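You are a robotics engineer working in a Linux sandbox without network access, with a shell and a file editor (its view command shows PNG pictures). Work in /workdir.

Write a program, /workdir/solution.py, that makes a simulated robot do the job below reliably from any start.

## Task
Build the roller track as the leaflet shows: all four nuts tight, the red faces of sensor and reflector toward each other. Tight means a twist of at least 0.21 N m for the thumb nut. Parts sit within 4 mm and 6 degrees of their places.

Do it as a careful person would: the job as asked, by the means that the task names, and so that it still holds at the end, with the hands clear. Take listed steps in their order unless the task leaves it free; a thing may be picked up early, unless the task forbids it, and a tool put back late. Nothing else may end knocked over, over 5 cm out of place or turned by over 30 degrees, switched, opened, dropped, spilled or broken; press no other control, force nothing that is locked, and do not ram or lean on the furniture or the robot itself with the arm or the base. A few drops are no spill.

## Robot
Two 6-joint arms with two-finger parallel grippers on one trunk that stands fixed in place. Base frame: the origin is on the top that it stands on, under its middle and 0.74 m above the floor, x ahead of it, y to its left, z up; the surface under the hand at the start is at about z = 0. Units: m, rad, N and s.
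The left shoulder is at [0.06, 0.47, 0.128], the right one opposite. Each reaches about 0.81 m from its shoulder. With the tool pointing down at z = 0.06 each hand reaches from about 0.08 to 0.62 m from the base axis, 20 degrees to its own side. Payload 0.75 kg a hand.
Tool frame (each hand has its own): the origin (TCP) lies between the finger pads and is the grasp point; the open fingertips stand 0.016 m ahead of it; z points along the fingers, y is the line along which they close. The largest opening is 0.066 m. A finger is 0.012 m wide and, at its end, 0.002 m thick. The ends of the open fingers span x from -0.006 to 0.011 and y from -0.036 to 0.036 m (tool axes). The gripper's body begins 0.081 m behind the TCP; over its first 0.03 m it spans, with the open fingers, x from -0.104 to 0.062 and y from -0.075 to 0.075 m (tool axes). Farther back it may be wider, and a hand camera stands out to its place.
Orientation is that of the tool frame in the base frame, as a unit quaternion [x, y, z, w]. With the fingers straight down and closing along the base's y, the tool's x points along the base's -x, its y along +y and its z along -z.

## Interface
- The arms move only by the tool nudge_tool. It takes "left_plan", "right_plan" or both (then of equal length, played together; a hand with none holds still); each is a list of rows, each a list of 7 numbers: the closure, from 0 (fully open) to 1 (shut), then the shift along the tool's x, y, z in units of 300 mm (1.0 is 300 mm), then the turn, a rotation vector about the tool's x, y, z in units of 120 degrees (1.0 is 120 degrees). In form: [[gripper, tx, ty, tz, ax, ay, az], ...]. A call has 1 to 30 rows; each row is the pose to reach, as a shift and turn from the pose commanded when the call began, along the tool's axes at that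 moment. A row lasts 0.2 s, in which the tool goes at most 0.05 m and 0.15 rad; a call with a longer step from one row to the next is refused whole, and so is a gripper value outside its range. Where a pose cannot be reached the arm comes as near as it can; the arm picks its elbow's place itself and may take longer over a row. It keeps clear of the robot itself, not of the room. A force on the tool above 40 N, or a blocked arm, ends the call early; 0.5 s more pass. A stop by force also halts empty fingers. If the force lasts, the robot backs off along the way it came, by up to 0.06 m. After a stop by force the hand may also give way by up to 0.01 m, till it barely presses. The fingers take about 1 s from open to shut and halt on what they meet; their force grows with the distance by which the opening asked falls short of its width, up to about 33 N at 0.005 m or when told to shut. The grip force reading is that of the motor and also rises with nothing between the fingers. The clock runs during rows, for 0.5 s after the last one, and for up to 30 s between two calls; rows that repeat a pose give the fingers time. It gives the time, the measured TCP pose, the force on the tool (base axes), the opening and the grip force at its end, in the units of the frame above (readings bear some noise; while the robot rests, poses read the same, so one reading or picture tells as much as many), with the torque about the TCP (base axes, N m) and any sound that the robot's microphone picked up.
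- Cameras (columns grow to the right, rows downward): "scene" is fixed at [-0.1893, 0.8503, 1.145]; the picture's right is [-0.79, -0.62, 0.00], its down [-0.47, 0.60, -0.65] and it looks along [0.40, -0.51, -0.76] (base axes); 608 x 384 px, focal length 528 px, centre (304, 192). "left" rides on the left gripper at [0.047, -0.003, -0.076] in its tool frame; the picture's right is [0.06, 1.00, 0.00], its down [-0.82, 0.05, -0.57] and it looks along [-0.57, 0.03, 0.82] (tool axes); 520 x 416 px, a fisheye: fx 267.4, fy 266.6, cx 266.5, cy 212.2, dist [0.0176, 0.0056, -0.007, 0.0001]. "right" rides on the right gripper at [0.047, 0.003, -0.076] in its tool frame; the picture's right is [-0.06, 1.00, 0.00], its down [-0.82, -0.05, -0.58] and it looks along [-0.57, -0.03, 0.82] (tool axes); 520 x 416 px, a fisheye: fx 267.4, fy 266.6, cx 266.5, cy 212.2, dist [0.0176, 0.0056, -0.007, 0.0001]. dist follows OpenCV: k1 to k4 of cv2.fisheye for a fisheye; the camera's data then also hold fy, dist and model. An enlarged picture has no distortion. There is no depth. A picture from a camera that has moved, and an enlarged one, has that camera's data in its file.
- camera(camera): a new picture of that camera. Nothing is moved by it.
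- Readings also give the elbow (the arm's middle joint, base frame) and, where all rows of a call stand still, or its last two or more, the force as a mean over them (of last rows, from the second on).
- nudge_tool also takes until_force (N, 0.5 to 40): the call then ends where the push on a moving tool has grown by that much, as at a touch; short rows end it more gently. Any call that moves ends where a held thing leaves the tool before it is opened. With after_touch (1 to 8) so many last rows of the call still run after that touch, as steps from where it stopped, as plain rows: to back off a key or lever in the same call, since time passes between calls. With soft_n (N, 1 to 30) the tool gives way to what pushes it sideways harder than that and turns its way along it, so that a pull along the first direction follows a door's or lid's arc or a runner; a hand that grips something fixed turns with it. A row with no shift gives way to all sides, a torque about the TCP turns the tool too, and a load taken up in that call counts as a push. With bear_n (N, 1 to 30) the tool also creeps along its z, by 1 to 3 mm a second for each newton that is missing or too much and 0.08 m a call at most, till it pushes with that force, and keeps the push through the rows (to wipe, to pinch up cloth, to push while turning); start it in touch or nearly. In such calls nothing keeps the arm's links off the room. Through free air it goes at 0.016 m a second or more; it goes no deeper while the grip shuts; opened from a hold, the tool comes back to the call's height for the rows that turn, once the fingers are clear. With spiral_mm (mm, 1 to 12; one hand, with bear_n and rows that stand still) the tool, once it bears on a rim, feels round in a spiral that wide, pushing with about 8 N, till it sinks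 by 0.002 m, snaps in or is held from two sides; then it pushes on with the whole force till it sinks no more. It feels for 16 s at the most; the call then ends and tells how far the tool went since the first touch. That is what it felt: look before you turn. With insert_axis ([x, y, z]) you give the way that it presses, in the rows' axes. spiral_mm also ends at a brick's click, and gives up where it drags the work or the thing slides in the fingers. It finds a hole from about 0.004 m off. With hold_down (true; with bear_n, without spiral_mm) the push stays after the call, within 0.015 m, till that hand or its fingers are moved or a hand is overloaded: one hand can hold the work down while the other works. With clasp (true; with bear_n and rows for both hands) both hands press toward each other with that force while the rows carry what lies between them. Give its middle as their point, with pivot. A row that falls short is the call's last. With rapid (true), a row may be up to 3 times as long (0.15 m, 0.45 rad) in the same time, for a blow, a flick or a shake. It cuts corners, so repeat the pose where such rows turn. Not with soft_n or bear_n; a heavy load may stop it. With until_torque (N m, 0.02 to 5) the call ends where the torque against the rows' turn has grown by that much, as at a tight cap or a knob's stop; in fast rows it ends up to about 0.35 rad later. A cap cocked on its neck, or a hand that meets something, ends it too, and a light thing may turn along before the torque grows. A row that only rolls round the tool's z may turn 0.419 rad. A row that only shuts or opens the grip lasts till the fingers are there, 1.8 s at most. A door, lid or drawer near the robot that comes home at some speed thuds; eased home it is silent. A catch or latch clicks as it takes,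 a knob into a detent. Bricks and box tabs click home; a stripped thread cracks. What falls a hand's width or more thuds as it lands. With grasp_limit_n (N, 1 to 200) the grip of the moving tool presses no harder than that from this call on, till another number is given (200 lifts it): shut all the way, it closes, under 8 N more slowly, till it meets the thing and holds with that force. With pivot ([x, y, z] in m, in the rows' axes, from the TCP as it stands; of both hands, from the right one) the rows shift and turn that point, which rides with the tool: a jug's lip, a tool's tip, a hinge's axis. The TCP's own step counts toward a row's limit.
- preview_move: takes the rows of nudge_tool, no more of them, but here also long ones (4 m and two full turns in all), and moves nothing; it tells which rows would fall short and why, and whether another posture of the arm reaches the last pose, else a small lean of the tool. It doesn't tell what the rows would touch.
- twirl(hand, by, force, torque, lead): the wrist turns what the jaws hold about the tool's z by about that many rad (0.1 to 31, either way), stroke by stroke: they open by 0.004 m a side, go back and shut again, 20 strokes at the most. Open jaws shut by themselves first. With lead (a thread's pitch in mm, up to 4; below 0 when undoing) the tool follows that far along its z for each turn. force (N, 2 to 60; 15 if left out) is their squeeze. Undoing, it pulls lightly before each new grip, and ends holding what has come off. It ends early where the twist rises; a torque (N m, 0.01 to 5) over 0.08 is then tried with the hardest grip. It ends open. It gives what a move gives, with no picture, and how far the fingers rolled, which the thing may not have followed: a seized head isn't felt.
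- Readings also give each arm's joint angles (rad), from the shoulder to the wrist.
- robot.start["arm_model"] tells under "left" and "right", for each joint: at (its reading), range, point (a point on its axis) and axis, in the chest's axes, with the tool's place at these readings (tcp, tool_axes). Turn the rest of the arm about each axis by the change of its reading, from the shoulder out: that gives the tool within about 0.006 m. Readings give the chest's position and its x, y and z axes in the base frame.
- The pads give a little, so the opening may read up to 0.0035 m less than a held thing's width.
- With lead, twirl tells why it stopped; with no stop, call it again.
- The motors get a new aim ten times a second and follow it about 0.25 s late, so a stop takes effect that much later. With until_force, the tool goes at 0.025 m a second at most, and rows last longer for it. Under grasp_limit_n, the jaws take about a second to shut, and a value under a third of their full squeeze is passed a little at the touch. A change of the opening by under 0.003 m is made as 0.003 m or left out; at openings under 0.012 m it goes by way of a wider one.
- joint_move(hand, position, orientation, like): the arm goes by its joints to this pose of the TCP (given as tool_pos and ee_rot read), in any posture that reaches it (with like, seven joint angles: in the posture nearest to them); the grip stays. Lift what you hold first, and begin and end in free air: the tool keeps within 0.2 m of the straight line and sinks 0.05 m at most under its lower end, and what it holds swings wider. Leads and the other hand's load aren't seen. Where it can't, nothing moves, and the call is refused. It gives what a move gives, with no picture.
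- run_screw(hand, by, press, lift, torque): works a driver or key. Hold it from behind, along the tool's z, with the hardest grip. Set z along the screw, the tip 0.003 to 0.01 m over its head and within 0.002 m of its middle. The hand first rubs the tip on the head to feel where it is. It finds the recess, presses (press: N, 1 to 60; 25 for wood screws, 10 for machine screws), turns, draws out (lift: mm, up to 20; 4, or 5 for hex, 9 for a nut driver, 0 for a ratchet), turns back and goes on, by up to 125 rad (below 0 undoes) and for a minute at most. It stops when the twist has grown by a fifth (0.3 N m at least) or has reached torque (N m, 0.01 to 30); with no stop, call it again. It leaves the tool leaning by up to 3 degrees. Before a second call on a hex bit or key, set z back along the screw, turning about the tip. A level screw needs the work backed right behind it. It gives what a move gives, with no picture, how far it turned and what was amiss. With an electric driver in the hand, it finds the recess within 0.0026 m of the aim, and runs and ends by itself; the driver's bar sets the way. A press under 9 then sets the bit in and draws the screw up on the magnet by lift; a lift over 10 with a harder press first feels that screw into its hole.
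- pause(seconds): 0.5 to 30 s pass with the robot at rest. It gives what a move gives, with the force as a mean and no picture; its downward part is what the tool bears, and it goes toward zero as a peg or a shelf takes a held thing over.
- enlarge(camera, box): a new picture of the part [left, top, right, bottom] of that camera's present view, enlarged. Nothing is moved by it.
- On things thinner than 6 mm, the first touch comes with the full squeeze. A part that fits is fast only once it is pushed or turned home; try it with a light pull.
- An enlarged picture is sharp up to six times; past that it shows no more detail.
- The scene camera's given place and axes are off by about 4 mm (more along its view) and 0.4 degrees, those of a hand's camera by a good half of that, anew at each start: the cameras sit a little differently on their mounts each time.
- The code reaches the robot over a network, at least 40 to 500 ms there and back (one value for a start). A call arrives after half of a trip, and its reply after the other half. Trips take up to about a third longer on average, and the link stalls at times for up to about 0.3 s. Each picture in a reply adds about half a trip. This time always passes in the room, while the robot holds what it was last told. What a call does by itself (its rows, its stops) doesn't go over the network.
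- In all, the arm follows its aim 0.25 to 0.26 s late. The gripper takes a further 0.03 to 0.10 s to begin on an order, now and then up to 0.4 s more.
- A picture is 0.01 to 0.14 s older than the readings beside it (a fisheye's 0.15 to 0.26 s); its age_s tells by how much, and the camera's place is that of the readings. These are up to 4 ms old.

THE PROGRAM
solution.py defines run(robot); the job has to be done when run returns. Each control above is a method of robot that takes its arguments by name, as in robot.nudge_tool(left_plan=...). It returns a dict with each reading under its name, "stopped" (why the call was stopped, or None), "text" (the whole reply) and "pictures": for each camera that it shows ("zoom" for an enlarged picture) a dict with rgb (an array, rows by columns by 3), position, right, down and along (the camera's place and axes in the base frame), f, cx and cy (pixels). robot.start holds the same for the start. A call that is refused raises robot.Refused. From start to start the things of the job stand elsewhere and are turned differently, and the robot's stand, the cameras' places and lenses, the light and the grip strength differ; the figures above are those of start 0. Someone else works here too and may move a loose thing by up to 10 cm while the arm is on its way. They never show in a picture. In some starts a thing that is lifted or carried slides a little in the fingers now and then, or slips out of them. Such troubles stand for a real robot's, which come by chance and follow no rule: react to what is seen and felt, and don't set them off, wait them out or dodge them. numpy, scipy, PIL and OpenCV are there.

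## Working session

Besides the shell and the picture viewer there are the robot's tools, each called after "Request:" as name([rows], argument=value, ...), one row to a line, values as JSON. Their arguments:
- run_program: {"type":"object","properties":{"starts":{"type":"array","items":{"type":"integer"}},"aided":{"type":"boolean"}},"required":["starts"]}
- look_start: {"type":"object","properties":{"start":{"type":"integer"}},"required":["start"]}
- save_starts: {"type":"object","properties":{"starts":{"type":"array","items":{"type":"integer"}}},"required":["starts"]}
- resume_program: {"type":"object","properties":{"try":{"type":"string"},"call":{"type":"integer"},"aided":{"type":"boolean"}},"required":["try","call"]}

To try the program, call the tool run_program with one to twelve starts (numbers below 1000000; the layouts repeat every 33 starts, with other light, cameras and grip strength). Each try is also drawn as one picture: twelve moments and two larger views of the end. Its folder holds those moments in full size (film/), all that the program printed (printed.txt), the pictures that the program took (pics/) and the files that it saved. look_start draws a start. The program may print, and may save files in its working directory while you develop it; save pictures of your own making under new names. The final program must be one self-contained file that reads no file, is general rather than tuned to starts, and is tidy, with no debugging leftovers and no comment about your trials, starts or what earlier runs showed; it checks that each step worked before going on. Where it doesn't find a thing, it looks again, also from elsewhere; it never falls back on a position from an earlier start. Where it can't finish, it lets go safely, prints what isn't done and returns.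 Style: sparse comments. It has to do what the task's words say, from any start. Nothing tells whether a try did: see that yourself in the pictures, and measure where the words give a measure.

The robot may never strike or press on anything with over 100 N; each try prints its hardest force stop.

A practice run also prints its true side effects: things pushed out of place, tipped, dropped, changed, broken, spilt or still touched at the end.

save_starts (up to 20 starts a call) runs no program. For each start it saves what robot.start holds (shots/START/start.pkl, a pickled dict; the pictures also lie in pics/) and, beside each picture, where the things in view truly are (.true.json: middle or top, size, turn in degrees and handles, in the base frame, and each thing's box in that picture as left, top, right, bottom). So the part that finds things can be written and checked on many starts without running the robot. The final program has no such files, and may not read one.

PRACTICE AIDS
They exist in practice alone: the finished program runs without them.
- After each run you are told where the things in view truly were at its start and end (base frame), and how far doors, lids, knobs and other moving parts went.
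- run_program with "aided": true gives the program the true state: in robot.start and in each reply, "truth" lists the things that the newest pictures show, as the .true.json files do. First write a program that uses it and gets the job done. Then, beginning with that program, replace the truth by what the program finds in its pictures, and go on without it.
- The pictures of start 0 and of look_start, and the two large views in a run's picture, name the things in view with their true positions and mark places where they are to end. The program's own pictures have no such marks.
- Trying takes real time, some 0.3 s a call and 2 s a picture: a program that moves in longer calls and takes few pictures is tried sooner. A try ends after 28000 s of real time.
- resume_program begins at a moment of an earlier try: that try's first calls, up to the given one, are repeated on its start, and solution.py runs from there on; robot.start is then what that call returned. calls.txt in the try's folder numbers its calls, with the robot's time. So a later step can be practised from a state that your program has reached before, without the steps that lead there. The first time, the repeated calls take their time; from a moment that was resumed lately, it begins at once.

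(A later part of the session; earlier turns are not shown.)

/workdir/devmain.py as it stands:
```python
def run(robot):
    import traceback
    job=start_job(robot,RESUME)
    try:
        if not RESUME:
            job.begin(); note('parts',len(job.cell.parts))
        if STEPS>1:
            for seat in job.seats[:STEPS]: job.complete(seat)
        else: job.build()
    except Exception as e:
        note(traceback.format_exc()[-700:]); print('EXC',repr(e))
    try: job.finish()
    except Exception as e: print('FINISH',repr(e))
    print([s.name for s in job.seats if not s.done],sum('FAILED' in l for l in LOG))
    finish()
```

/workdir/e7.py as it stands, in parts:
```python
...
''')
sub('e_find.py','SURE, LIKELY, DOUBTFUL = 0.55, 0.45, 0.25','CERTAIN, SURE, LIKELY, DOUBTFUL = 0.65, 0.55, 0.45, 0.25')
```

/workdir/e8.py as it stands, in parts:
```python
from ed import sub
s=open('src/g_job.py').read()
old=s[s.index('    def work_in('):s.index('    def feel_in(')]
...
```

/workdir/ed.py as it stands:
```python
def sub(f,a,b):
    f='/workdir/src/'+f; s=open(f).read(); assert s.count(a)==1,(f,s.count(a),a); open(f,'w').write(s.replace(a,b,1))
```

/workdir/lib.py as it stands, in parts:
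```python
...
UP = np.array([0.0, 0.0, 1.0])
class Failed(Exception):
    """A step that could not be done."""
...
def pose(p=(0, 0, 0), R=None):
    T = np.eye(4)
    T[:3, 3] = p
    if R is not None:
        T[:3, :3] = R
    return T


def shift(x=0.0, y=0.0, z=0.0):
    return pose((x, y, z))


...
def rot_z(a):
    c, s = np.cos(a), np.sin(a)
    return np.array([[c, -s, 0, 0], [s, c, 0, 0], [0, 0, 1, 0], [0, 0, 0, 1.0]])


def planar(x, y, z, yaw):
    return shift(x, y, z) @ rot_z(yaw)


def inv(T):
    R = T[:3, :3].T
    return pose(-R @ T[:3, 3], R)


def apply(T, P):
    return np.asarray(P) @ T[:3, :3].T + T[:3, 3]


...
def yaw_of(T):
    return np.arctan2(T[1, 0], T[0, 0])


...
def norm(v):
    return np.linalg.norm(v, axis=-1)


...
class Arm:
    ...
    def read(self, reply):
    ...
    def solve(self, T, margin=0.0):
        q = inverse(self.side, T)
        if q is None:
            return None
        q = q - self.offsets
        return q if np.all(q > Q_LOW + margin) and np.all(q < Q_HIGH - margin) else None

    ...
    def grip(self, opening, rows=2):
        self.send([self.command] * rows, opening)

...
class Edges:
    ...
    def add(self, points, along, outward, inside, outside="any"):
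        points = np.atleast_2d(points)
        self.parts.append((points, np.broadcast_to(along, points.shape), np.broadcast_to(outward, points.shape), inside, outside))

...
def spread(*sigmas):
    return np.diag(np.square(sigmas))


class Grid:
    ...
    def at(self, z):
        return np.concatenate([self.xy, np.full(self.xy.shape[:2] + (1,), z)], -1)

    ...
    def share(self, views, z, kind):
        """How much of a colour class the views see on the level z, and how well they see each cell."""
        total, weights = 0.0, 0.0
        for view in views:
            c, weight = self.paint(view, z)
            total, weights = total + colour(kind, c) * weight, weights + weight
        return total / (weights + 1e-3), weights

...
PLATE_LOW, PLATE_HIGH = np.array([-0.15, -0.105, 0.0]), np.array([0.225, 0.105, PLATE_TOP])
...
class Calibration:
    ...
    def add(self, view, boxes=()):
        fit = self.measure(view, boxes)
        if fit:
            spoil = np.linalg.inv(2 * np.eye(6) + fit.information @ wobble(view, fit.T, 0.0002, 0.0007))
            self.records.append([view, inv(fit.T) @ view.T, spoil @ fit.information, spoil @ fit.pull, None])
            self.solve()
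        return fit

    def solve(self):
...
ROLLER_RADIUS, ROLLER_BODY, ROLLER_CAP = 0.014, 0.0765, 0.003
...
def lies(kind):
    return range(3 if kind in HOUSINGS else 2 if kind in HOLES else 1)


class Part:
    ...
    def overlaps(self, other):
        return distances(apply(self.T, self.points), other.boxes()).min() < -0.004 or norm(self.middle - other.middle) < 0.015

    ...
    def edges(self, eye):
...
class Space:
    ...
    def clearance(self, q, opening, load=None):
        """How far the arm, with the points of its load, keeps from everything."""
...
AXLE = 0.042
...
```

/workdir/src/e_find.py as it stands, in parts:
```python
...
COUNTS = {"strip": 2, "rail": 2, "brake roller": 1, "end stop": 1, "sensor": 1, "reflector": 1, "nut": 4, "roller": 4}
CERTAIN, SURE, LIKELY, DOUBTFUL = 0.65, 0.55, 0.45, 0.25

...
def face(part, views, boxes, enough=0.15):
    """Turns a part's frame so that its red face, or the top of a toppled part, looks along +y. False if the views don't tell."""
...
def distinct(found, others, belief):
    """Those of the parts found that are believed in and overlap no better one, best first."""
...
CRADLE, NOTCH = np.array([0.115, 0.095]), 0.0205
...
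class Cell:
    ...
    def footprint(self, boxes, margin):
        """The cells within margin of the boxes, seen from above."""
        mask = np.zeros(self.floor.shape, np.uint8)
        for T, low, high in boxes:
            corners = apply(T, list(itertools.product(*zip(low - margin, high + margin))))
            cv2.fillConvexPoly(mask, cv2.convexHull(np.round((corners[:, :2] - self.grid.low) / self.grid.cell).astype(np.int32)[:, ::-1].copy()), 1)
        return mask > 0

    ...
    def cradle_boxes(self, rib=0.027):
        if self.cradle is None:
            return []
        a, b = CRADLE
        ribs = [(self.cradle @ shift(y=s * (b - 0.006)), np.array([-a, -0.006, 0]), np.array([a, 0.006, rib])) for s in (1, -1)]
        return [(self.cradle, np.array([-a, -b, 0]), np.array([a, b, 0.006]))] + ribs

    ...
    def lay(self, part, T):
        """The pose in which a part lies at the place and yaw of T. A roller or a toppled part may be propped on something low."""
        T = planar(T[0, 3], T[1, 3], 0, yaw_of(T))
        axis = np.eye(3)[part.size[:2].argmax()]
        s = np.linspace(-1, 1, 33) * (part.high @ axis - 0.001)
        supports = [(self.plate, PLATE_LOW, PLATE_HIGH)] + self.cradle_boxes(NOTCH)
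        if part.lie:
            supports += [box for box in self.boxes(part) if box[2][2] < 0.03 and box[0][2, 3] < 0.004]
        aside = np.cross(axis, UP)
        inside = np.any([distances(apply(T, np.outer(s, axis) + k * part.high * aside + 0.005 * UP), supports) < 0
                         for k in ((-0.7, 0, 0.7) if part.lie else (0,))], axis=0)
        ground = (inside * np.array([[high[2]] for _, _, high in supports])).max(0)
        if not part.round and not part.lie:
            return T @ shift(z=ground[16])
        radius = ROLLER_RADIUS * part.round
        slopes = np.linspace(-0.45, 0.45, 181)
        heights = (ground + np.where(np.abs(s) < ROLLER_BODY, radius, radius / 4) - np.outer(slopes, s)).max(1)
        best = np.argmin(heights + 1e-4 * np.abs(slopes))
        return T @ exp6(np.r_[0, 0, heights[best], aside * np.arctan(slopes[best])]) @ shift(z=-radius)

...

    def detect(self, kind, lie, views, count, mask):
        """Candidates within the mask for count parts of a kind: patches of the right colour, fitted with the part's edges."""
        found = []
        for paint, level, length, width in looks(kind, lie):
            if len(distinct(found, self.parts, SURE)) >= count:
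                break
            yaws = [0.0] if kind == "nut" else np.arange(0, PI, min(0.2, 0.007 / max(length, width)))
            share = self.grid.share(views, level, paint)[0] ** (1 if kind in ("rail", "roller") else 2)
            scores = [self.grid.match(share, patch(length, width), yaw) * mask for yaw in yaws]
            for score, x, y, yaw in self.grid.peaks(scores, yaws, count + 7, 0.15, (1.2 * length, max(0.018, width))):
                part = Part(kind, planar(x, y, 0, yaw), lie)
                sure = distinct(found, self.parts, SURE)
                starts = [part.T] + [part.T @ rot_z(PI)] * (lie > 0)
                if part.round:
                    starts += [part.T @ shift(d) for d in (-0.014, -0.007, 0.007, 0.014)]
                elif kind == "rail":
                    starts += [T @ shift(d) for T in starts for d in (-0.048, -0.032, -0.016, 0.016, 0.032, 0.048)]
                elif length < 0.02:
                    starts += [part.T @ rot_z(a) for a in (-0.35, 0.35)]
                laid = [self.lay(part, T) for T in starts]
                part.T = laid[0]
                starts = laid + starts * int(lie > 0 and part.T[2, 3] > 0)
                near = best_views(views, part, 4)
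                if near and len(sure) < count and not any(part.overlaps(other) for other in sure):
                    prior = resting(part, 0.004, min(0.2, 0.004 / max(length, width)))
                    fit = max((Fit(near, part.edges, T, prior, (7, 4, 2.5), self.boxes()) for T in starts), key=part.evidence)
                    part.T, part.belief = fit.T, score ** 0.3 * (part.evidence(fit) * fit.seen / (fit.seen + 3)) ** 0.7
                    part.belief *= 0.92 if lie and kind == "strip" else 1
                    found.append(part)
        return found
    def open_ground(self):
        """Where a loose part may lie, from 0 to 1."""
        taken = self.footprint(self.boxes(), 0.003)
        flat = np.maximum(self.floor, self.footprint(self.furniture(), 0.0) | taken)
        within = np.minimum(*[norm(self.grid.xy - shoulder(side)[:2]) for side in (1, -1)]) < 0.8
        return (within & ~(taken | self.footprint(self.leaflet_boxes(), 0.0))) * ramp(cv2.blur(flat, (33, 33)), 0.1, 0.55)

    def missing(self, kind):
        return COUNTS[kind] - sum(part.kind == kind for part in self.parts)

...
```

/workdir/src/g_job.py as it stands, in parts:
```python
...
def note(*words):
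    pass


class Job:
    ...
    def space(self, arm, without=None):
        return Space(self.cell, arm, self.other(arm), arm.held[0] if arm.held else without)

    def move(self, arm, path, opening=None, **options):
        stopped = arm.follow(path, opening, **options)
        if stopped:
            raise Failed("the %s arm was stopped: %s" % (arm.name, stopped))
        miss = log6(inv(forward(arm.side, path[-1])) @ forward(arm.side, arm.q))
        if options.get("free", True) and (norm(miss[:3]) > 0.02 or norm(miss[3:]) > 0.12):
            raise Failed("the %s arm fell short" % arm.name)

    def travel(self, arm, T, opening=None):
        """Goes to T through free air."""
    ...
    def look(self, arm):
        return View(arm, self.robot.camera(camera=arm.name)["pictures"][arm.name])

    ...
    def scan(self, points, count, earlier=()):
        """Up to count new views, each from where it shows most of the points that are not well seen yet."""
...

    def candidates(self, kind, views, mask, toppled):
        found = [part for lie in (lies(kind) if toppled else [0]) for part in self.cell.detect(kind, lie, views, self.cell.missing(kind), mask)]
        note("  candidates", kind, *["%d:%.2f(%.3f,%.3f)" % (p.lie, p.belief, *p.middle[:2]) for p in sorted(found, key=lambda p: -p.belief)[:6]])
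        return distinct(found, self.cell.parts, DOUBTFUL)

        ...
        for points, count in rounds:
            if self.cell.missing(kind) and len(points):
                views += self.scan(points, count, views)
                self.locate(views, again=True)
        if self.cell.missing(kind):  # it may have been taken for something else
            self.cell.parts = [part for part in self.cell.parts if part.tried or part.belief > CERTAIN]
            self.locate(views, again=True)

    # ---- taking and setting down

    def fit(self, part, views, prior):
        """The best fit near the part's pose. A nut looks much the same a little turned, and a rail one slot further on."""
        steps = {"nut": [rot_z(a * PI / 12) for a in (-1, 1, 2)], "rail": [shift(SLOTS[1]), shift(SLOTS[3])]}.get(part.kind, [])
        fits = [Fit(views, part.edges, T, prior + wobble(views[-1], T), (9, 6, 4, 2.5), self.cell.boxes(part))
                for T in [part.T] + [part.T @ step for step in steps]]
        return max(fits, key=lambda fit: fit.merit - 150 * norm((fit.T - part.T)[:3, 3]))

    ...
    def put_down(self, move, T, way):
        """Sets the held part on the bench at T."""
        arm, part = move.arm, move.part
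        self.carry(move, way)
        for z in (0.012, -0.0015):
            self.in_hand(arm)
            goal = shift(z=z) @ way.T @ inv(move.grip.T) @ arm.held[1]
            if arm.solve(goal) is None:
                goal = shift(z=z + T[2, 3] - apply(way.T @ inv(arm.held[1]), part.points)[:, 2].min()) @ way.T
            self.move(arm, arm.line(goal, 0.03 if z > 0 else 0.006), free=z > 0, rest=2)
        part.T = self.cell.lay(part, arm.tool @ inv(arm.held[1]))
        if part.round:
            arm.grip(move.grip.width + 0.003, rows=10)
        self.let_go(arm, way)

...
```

```bash
cd /workdir; cp -r src src_042; cat > e9.py <<'E'
from ed import sub
sub('e_find.py','''    if part.round:
        return spread(distance, distance, 0.0015, 1e-4, 0.02, angle)
''','''    if part.T[2, 3] > RAISED and not part.fitted:
        return spread(distance, distance, 0.004, 1e-4 if part.round else 0.1, max(0.03, 0.002 / part.high[0]), angle)
    if part.round:
        return spread(distance, distance, 0.0015, 1e-4, 0.02, angle)
''')
sub('e_find.py','''CERTAIN, SURE''','''RAISED = 0.025  # a part whose underside is higher than this lies on the track
CERTAIN, SURE''')
sub('e_find.py','''        """The pose in which a part lies at the place and yaw of T. A roller or a toppled part may be propped on something low."""
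        T = planar(T[0, 3], T[1, 3], 0, yaw_of(T))
''','''        """The pose in which a part comes to lie if it is let go at T. It may be propped on something."""
        raised, T = T[2, 3] > RAISED, planar(T[0, 3], T[1, 3], 0, yaw_of(T))
''')
sub('e_find.py','''        supports = [(self.plate, PLATE_LOW, PLATE_HIGH)] + self.cradle_boxes(NOTCH)
''','''        supports = [(self.plate, PLATE_LOW, PLATE_HIGH)] + self.cradle_boxes(NOTCH) + (self.track() if raised else [])
''')
sub('e_find.py','''        if not part.round and not part.lie:
            return T @ shift(z=ground[16])''','''        if not (part.round or part.lie or raised):
            return T @ shift(z=ground[16])''')
sub('e_find.py','''    def detect(self, kind, lie, views, count, mask):
        """Candidates within the mask for count parts of a kind: patches of the right colour, fitted with the part's edges."""
        found = []
''','''    def track(self):
        """The fitted parts, as boxes that reach down to the bench."""
        boxes = [box for part in self.parts if part.fitted for box in part.boxes()]
        return [(shift(z=-T[2, 3]) @ T, low * [1, 1, 0], high + T[2, 3] * UP) for T, low, high in boxes]

    def detect(self, kind, lie, views, area, raised):
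        """Candidates in an area of the bench or of the track: patches of the right colour, fitted with the part's edges."""
        found, count = [], self.missing(kind)
        mask = area * (self.footprint(self.track(), 0.04) if raised else self.open_ground())
        ground = raised * (AXLE - ROLLER_RADIUS if "roller" in kind else AXLE + ROLLER_RADIUS)
''')
sub('e_find.py','self.grid.share(views, level, paint)','self.grid.share(views, ground + level, paint)')
sub('e_find.py','part = Part(kind, planar(x, y, 0, yaw), lie)','part = Part(kind, planar(x, y, ground, yaw), lie)')
sub('e_find.py','starts = laid + starts * int(lie > 0 and part.T[2, 3] > 0)','starts = laid + starts * int(raised or lie > 0 and part.T[2, 3] > 0)')
s=open('src/g_job.py').read()
old=s[s.index('    def candidates('):s.index('    # ---- taking and setting down')]
new='''    def candidates(self, kind, views, toppled, raised, area=1):
        found = [part for lie in (lies(kind) if toppled else [0]) for part in self.cell.detect(kind, lie, views, area, raised)]
        note("  candidates", kind, "raised" * raised, *["%d:%.2f(%.3f,%.3f,%.3f)" % (p.lie, p.belief, *p.middle) for p in sorted(found, key=lambda p: -p.belief)[:5]])
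        return distinct(found, self.cell.parts, DOUBTFUL)

    def locate(self, views, again=False, raised=False):
        """Adds the missing parts that the views show, the clearest first. Doubtful ones, and all that are found again, get a close look."""
        cell, waiting = self.cell, []
        for kind in filter(cell.missing, COUNTS):
            for part in self.candidates(kind, views, again, raised)[:cell.missing(kind) + 2]:
                if part.belief > CERTAIN and cell.missing(kind) and not again:
                    self.accept(part, views, again)
                else:
                    waiting.append(part)
        for part in sorted(waiting, key=lambda part: -part.belief):
            if cell.missing(part.kind) and not any(part.overlaps(other) for other in cell.parts + self.ghosts):
                close = self.scan(apply(part.T, part.points), 2) if again or part.belief < SURE else []
                seen = self.candidates(part.kind, close, again, raised, cell.footprint(part.boxes(), 0.025)) if close else [part]
                if seen and seen[0].belief > LIKELY:
                    self.accept(seen[0], views + close, again)
                else:
                    self.ghosts.append(part)

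    def accept(self, part, views, again):
        part.faced, part.refound = part.faced or face(part, views, self.cell.boxes(), 0.15 if part.lie else 0.5), again
        self.cell.parts.append(part)
        note("found", part.kind, part.lie, np.round(part.middle, 3), round(part.belief, 2), np.round(part.T[2, :2], 2))

    def search(self, kind, place=None):
        """Looks for a missing part: first round the place where it was, then on the track, then all over the bench."""
        views, ground, self.ghosts = [], self.ground(), []
        track = self.cell.grid.at(0.09)[::7, ::7][self.cell.footprint(self.cell.track(), 0.02)[::7, ::7]]
        near = [] if place is None else [(ground[norm((ground - place)[:, :2]) < radius], 2) for radius in (0.13, 0.22)]
        for points, count in near + [(track, 3), (ground, 7), (ground, 7)]:
            if self.cell.missing(kind) and len(points):
                views += self.scan(points, count, views)
                self.locate(views, True, points is track)
        if self.cell.missing(kind):  # it may have been taken for something else
            self.cell.parts = [part for part in self.cell.parts if part.tried or part.belief > CERTAIN]
            self.locate(views, True)

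'''
sub('g_job.py',old,new)
E
python e9.py; cat > exp12.py <<'E'
# drop parts on purpose on the way over the track
_done = set()
def _carry(self, move, way, plain=Job.carry):
    plain(self, move, way)
    if move.seat and move.seat.name in DROPS and move.seat.name not in _done:
        _done.add(move.seat.name)
        arm = move.arm; rng = np.random.default_rng(int(abs(arm.q[0]) * 1e6))
        part = arm.tool @ inv(arm.held[1])
        for _ in range(200):
            p = apply(self.cell.plate, [rng.uniform(-.09, .09), rng.uniform(-.07, .07), 0]); p[2] = part[2, 3] + rng.uniform(0, .02)
            T = pose(p, (rot_z(rng.normal() * .5) @ part)[:3, :3]) @ arm.held[1]
            q = arm.solve(T, .05)
            if q is not None and self.space(arm).clearance(q, .04, apply(inv(arm.held[1]), arm.held[0].points)) > .008: break
        self.travel(arm, T)
        note("DROP", move.seat.name, np.round((inv(self.cell.plate) @ T @ inv(arm.held[1]))[:3, 3], 3))
        arm.grip(move.grip.width + .012); arm.grip(0.0)
        raise Failed("the part has slipped")
Job.carry = _carry
DROPS = ("roller 2", "roller 4", "far strip", "near strip")
def _search(self, kind, place=None, plain=Job.search):
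    plain(self, kind, place)
    if self.cell.missing(kind): raise RuntimeError("not found")
Job.search = _search
E
MAIN="exp12.py devmain.py" ./mk.sh 9
```

```text
(no output)
```

Request:
run_program(starts=[39,48,49,53,55,57])

```text
start 39: the program ran to its end; ended at 1169 s after 586 calls; force stops 0; side effects: none; picture: runs/043_start39/film.png
truly, at the start (base frame, m): slotted rail middle [0.355, 0.154, 0.02], turned 0.0 degrees; guide strip middle [0.402, 0.242, 0.008], turned 1.0 degrees; slotted rail middle [0.444, 0.203, 0.02], turned -179.0 degrees; guide strip middle [0.372, 0.287, 0.008], turned -1.0 degrees; plain roller middle [0.3, -0.452, 0.024], turned -93.0 degrees; plain roller middle [0.232, -0.615, 0.014], turned 82.0 degrees; plain roller middle [0.595, -0.376, 0.014], turned -87.0 degrees; brake roller middle [0.305, -0.356, 0.024], turned -93.0 degrees; plain roller middle [0.302, -0.404, 0.024], turned -93.0 degrees; light sensor middle [0.497, 0.369, 0.038], turned -102.0 degrees; reflector middle [0.403, 0.378, 0.038], turned -139.0 degrees; end stop middle [0.316, 0.356, 0.031], turned 71.0 degrees; thumb nut middle [0.607, -0.47, 0.009], turned -127.0 degrees; thumb nut middle [0.477, -0.222, 0.009], turned -97.0 degrees; thumb nut middle [0.529, -0.507, 0.009], turned 78.0 degrees; thumb nut middle [0.507, -0.441, 0.009], turned -5.0 degrees
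truly, at the end (base frame, m): slotted rail middle [0.262, -0.052, 0.032], turned -90.0 degrees; guide strip middle [0.262, -0.052, 0.06], turned 90.0 degrees; slotted rail middle [0.438, -0.052, 0.032], turned 90.0 degrees; guide strip middle [0.438, -0.052, 0.06], turned -90.0 degrees; plain roller middle [0.348, -0.005, 0.042], turned -90.0 degrees; plain roller middle [0.349, 0.044, 0.042], turned 90.0 degrees; plain roller middle [0.35, -0.149, 0.042], turned -90.0 degrees; brake roller middle [0.349, -0.101, 0.042], turned 90.0 degrees; plain roller middle [0.349, -0.052, 0.042], turned -90.0 degrees; light sensor middle [0.497, 0.369, 0.038], turned -102.0 degrees; reflector middle [0.403, 0.378, 0.038], turned -139.0 degrees; end stop middle [0.316, 0.356, 0.031], turned 71.0 degrees; thumb nut middle [0.607, -0.47, 0.009], turned -127.0 degrees; thumb nut middle [0.477, -0.222, 0.009], turned -97.0 degrees; thumb nut middle [0.529, -0.507, 0.009], turned 78.0 degrees; thumb nut middle [0.507, -0.441, 0.009], turned -5.0 degrees
['nut 1', 'nut 2', 'nut 3', 'nut 4', 'end stop', 'sensor', 'reflector'] 5
calls 586 pics 188 t 1168.7 real 1024 cpu 193

start 48: the program ran to its end; ended at 901 s after 394 calls; force stops 13, the hardest at 40 N; side effects: none; picture: runs/043_start48/film.png
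truly, at the start (base frame, m): slotted rail middle [0.327, 0.233, 0.02], turned 2.0 degrees; guide strip middle [0.34, 0.333, 0.008], turned 0.0 degrees; slotted rail middle [0.317, 0.291, 0.02], turned 3.0 degrees; guide strip middle [0.328, 0.393, 0.008], turned 3.0 degrees; plain roller middle [0.286, -0.37, 0.024], turned -101.0 degrees; plain roller middle [0.277, -0.417, 0.024], turned -101.0 degrees; plain roller middle [0.45, 0.081, 0.026], turned -32.0 degrees; brake roller middle [0.305, -0.542, 0.014], turned -83.0 degrees; plain roller middle [0.294, -0.322, 0.024], turned -101.0 degrees; light sensor middle [0.523, 0.547, 0.038], turned 154.0 degrees; reflector middle [0.531, 0.471, 0.038], turned -60.0 degrees; end stop middle [0.275, 0.477, 0.031], turned -119.0 degrees; thumb nut middle [0.474, -0.115, 0.009], turned -5.0 degrees; thumb nut middle [0.537, -0.292, 0.009], turned -12.0 degrees; thumb nut middle [0.475, -0.47, 0.009], turned -125.0 degrees; thumb nut middle [0.595, -0.464, 0.009], turned -67.0 degrees
truly, at the end (base frame, m): slotted rail middle [0.262, 0.048, 0.032], turned 90.0 degrees; guide strip middle [0.34, 0.333, 0.008], turned 0.0 degrees; slotted rail middle [0.438, 0.047, 0.032], turned 90.0 degrees; guide strip middle [0.328, 0.393, 0.008], turned 3.0 degrees; plain roller middle [0.327, 0.053, 0.048], turned 75.0 degrees; plain roller middle [0.277, -0.417, 0.024], turned -101.0 degrees; plain roller middle [0.351, 0.144, 0.042], turned -90.0 degrees; brake roller middle [0.305, -0.542, 0.014], turned -83.0 degrees; plain roller middle [0.294, -0.323, 0.024], turned -101.0 degrees; light sensor middle [0.523, 0.547, 0.038], turned 154.0 degrees; reflector middle [0.531, 0.471, 0.038], turned -60.0 degrees; end stop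 middle [0.275, 0.477, 0.031], turned -119.0 degrees; thumb nut middle [0.181, -0.01, 0.009], turned 1.0 degrees; thumb nut middle [0.537, -0.292, 0.009], turned -12.0 degrees; thumb nut middle [0.475, -0.47, 0.009], turned -125.0 degrees; thumb nut middle [0.595, -0.464, 0.009], turned -67.0 degrees
EXC RuntimeError('not found')
['roller 2', 'roller 3', 'roller 4', 'roller 5', 'far strip', 'near strip', 'nut 1', 'nut 2', 'nut 3', 'nut 4', 'end stop', 'sensor', 'reflector'] 3
calls 394 pics 131 t 901.0 real 895 cpu 243

start 49: the program ran to its end; ended at 730 s after 282 calls; force stops 0; side effects: none; picture: runs/043_start49/film.png
truly, at the start (base frame, m): slotted rail middle [0.307, 0.13, 0.02], turned -10.0 degrees; guide strip middle [0.322, 0.247, 0.008], turned 5.0 degrees; slotted rail middle [0.33, 0.197, 0.02], turned 0.0 degrees; guide strip middle [0.286, 0.303, 0.008], turned -3.0 degrees; plain roller middle [0.279, -0.461, 0.024], turned -78.0 degrees; plain roller middle [0.289, -0.508, 0.024], turned -78.0 degrees; plain roller middle [0.274, -0.186, 0.026], turned -43.0 degrees; brake roller middle [0.389, -0.621, 0.014], turned 68.0 degrees; plain roller middle [0.269, -0.414, 0.024], turned -78.0 degrees; light sensor middle [0.517, 0.193, 0.038], turned -180.0 degrees; reflector middle [0.462, 0.353, 0.038], turned -104.0 degrees; end stop middle [0.275, 0.373, 0.031], turned -69.0 degrees; thumb nut middle [0.423, -0.165, 0.009], turned -173.0 degrees; thumb nut middle [0.47, -0.359, 0.009], turned -175.0 degrees; thumb nut middle [0.469, -0.453, 0.009], turned -72.0 degrees; thumb nut middle [0.234, -0.599, 0.009], turned -103.0 degrees
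truly, at the end (base frame, m): slotted rail middle [0.388, -0.053, 0.032], turned 90.0 degrees; guide strip middle [0.322, 0.247, 0.008], turned 5.0 degrees; slotted rail middle [0.212, -0.053, 0.032], turned -90.0 degrees; guide strip middle [0.286, 0.303, 0.008], turned -3.0 degrees; plain roller middle [0.279, -0.461, 0.024], turned -78.0 degrees; plain roller middle [0.298, 0.043, 0.042], turned -90.0 degrees; plain roller middle [0.113, -0.172, 0.014], turned 0.0 degrees; brake roller middle [0.389, -0.621, 0.014], turned 68.0 degrees; plain roller middle [0.296, -0.13, 0.04], turned 180.0 degrees; light sensor middle [0.517, 0.193, 0.038], turned -180.0 degrees; reflector middle [0.462, 0.353, 0.038], turned -104.0 degrees; end stop middle [0.275, 0.373, 0.031], turned -69.0 degrees; thumb nut middle [0.133, -0.002, 0.009], turned 180.0 degrees; thumb nut middle [0.47, -0.359, 0.009], turned -175.0 degrees; thumb nut middle [0.469, -0.453, 0.009], turned -72.0 degrees; thumb nut middle [0.234, -0.599, 0.009], turned -103.0 degrees
EXC RuntimeError('not found')
['roller 2', 'roller 3', 'roller 4', 'roller 5', 'far strip', 'near strip', 'nut 1', 'nut 2', 'nut 3', 'nut 4', 'end stop', 'sensor', 'reflector'] 1
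calls 282 pics 100 t 729.9 real 661 cpu 153

start 53: the program ran to its end; ended at 1543 s after 916 calls; force stops 0; side effects: none; picture: runs/043_start53/film.png
truly, at the start (base frame, m): slotted rail middle [0.37, 0.231, 0.02], turned -11.0 degrees; guide strip middle [0.613, 0.456, 0.008], turned 101.0 degrees; slotted rail middle [0.276, 0.332, 0.02], turned -166.0 degrees; guide strip middle [0.38, 0.401, 0.008], turned 0.0 degrees; plain roller middle [0.306, -0.352, 0.024], turned -97.0 degrees; plain roller middle [0.38, -0.043, 0.026], turned -61.0 degrees; plain roller middle [0.324, -0.21, 0.024], turned -97.0 degrees; brake roller middle [0.257, -0.515, 0.014], turned 74.0 degrees; plain roller middle [0.312, -0.305, 0.024], turned -97.0 degrees; light sensor middle [0.517, 0.477, 0.038], turned -24.0 degrees; reflector middle [0.393, 0.504, 0.038], turned -148.0 degrees; end stop middle [0.29, 0.452, 0.031], turned -81.0 degrees; thumb nut middle [0.469, -0.219, 0.009], turned 107.0 degrees; thumb nut middle [0.498, -0.316, 0.009], turned -162.0 degrees; thumb nut middle [0.675, -0.322, 0.009], turned 106.0 degrees; thumb nut middle [0.567, -0.365, 0.009], turned -29.0 degrees
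truly, at the end (base frame, m): slotted rail middle [0.262, 0.048, 0.032], turned -90.0 degrees; guide strip middle [0.613, 0.456, 0.008], turned 101.0 degrees; slotted rail middle [0.438, 0.047, 0.032], turned -90.0 degrees; guide strip middle [0.38, 0.401, 0.008], turned 0.0 degrees; plain roller middle [0.35, 0.096, 0.042], turned 90.0 degrees; plain roller middle [0.351, 0.144, 0.042], turned -90.0 degrees; plain roller middle [0.416, -0.018, 0.026], turned 0.0 degrees; brake roller middle [0.257, -0.515, 0.014], turned 74.0 degrees; plain roller middle [0.35, 0.049, 0.049], turned 90.0 degrees; light sensor middle [0.517, 0.477, 0.038], turned -24.0 degrees; reflector middle [0.393, 0.504, 0.038], turned -148.0 degrees; end stop middle [0.29, 0.452, 0.031], turned -81.0 degrees; thumb nut middle [0.498, -0.316, 0.009], turned -162.0 degrees; thumb nut middle [0.675, -0.322, 0.009], turned 106.0 degrees; thumb nut middle [0.567, -0.365, 0.009], turned -29.0 degrees; lip balm tub middle [0.284, 0.578, 0.042], turned -99.0 degrees
EXC RuntimeError('not found')
['roller 3', 'roller 4', 'roller 5', 'far strip', 'near strip', 'nut 1', 'nut 2', 'nut 3', 'nut 4', 'end stop', 'sensor', 'reflector'] 5
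calls 916 pics 294 t 1543.1 real 1453 cpu 304

start 55: the program ran to its end; ended at 762 s after 322 calls; force stops 0; side effects: none; picture: runs/043_start55/film.png
truly, at the start (base frame, m): slotted rail middle [0.372, 0.287, 0.02], turned 171.0 degrees; guide strip middle [0.381, 0.413, 0.008], turned -179.0 degrees; slotted rail middle [0.383, 0.358, 0.02], turned -4.0 degrees; guide strip middle [0.423, 0.462, 0.008], turned -4.0 degrees; plain roller middle [0.381, -0.246, 0.02], turned -5.0 degrees; plain roller middle [0.333, -0.374, 0.024], turned -90.0 degrees; plain roller middle [0.482, -0.093, 0.014], turned -3.0 degrees; brake roller middle [0.368, -0.462, 0.014], turned -73.0 degrees; plain roller middle [0.345, 0.037, 0.026], turned 108.0 degrees; light sensor middle [0.479, 0.211, 0.038], turned 129.0 degrees; reflector middle [0.168, 0.562, 0.038], turned -92.0 degrees; end stop middle [0.647, 0.52, 0.031], turned -59.0 degrees; thumb nut middle [0.562, -0.392, 0.009], turned -96.0 degrees; thumb nut middle [0.528, -0.327, 0.009], turned 53.0 degrees; thumb nut middle [0.197, -0.104, 0.009], turned 171.0 degrees; thumb nut middle [0.482, -0.235, 0.009], turned -21.0 degrees
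truly, at the end (base frame, m): slotted rail middle [0.438, 0.097, 0.032], turned -90.0 degrees; guide strip middle [0.381, 0.413, 0.008], turned -179.0 degrees; slotted rail middle [0.262, 0.097, 0.032], turned -90.0 degrees; guide strip middle [0.423, 0.462, 0.008], turned -4.0 degrees; plain roller middle [0.381, -0.246, 0.02], turned -5.0 degrees; plain roller middle [0.363, 0.147, 0.046], turned 117.0 degrees; plain roller middle [0.482, -0.093, 0.014], turned -3.0 degrees; brake roller middle [0.368, -0.462, 0.014], turned -73.0 degrees; plain roller middle [0.35, 0.193, 0.042], turned 90.0 degrees; light sensor middle [0.479, 0.211, 0.038], turned 129.0 degrees; reflector middle [0.168, 0.562, 0.038], turned -92.0 degrees; end stop middle [0.647, 0.52, 0.031], turned -59.0 degrees; thumb nut middle [0.562, -0.392, 0.009], turned -96.0 degrees; thumb nut middle [0.528, -0.327, 0.009], turned 53.0 degrees; thumb nut middle [0.197, -0.104, 0.009], turned 171.0 degrees; thumb nut middle [0.482, -0.235, 0.009], turned -21.0 degrees
EXC RuntimeError('not found')
['roller 2', 'roller 3', 'roller 4', 'roller 5', 'far strip', 'near strip', 'nut 1', 'nut 2', 'nut 3', 'nut 4', 'end stop', 'sensor', 'reflector'] 3
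calls 322 pics 114 t 761.9 real 771 cpu 231

start 57: the program ran to its end; ended at 1188 s after 636 calls; force stops 0; side effects: none; picture: runs/043_start57/film.png
truly, at the start (base frame, m): slotted rail middle [0.258, 0.214, 0.02], turned 20.0 degrees; guide strip middle [0.38, 0.349, 0.008], turned 0.0 degrees; slotted rail middle [0.341, 0.309, 0.02], turned 2.0 degrees; guide strip middle [0.341, 0.422, 0.008], turned 1.0 degrees; plain roller middle [0.134, -0.132, 0.014], turned -160.0 degrees; plain roller middle [0.291, -0.493, 0.018], turned -145.0 degrees; plain roller middle [0.309, -0.249, 0.024], turned -89.0 degrees; brake roller middle [0.31, -0.297, 0.024], turned -89.0 degrees; plain roller middle [0.346, -0.07, 0.026], turned -9.0 degrees; light sensor middle [0.58, 0.417, 0.038], turned -17.0 degrees; reflector middle [0.515, 0.571, 0.038], turned 168.0 degrees; end stop middle [0.35, 0.489, 0.031], turned -80.0 degrees; thumb nut middle [0.482, -0.039, 0.009], turned 147.0 degrees; thumb nut middle [0.495, -0.309, 0.009], turned -180.0 degrees; thumb nut middle [0.68, -0.266, 0.009], turned 129.0 degrees; thumb nut middle [0.659, -0.391, 0.009], turned -115.0 degrees
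truly, at the end (base frame, m): slotted rail middle [0.262, 0.047, 0.032], turned -90.0 degrees; guide strip middle [0.438, 0.047, 0.06], turned 90.0 degrees; slotted rail middle [0.438, 0.047, 0.032], turned 90.0 degrees; guide strip middle [0.262, 0.048, 0.06], turned 90.0 degrees; plain roller middle [0.35, 0.095, 0.042], turned -90.0 degrees; plain roller middle [0.349, -0.049, 0.042], turned 90.0 degrees; plain roller middle [0.352, 0.048, 0.042], turned 90.0 degrees; brake roller middle [0.349, -0.001, 0.042], turned 90.0 degrees; plain roller middle [0.351, 0.144, 0.042], turned -90.0 degrees; light sensor middle [0.58, 0.417, 0.038], turned -17.0 degrees; end stop middle [0.35, 0.489, 0.031], turned -80.0 degrees; thumb nut middle [0.173, 0.015, 0.009], turned -179.0 degrees; thumb nut middle [0.495, -0.309, 0.009], turned -180.0 degrees; thumb nut middle [0.68, -0.266, 0.009], turned 129.0 degrees; thumb nut middle [0.659, -0.391, 0.009], turned -115.0 degrees; lip balm tub middle [0.284, 0.578, 0.042], turned -99.0 degrees
['nut 1', 'nut 2', 'nut 3', 'nut 4', 'end stop', 'sensor', 'reflector'] 4
calls 636 pics 204 t 1187.7 real 1069 cpu 214
```

```bash
cd /workdir; wc -l src/*; ls runs | tail -20
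```

```text
   297 src/a_base.py
   321 src/b_vision.py
   110 src/c_calib.py
   163 src/d_parts.py
   300 src/e_find.py
   402 src/f_plan.py
   692 src/g_job.py
    12 src/h_main.py
  2297 total
041_start44
041_start45
042_start39
042_start40
042_start48
042_start49
042_start50
042_start51
042_start52
042_start53
042_start54
042_start55
042_start56
042_start57
043_start39
043_start48
043_start49
043_start53
043_start55
043_start57
```

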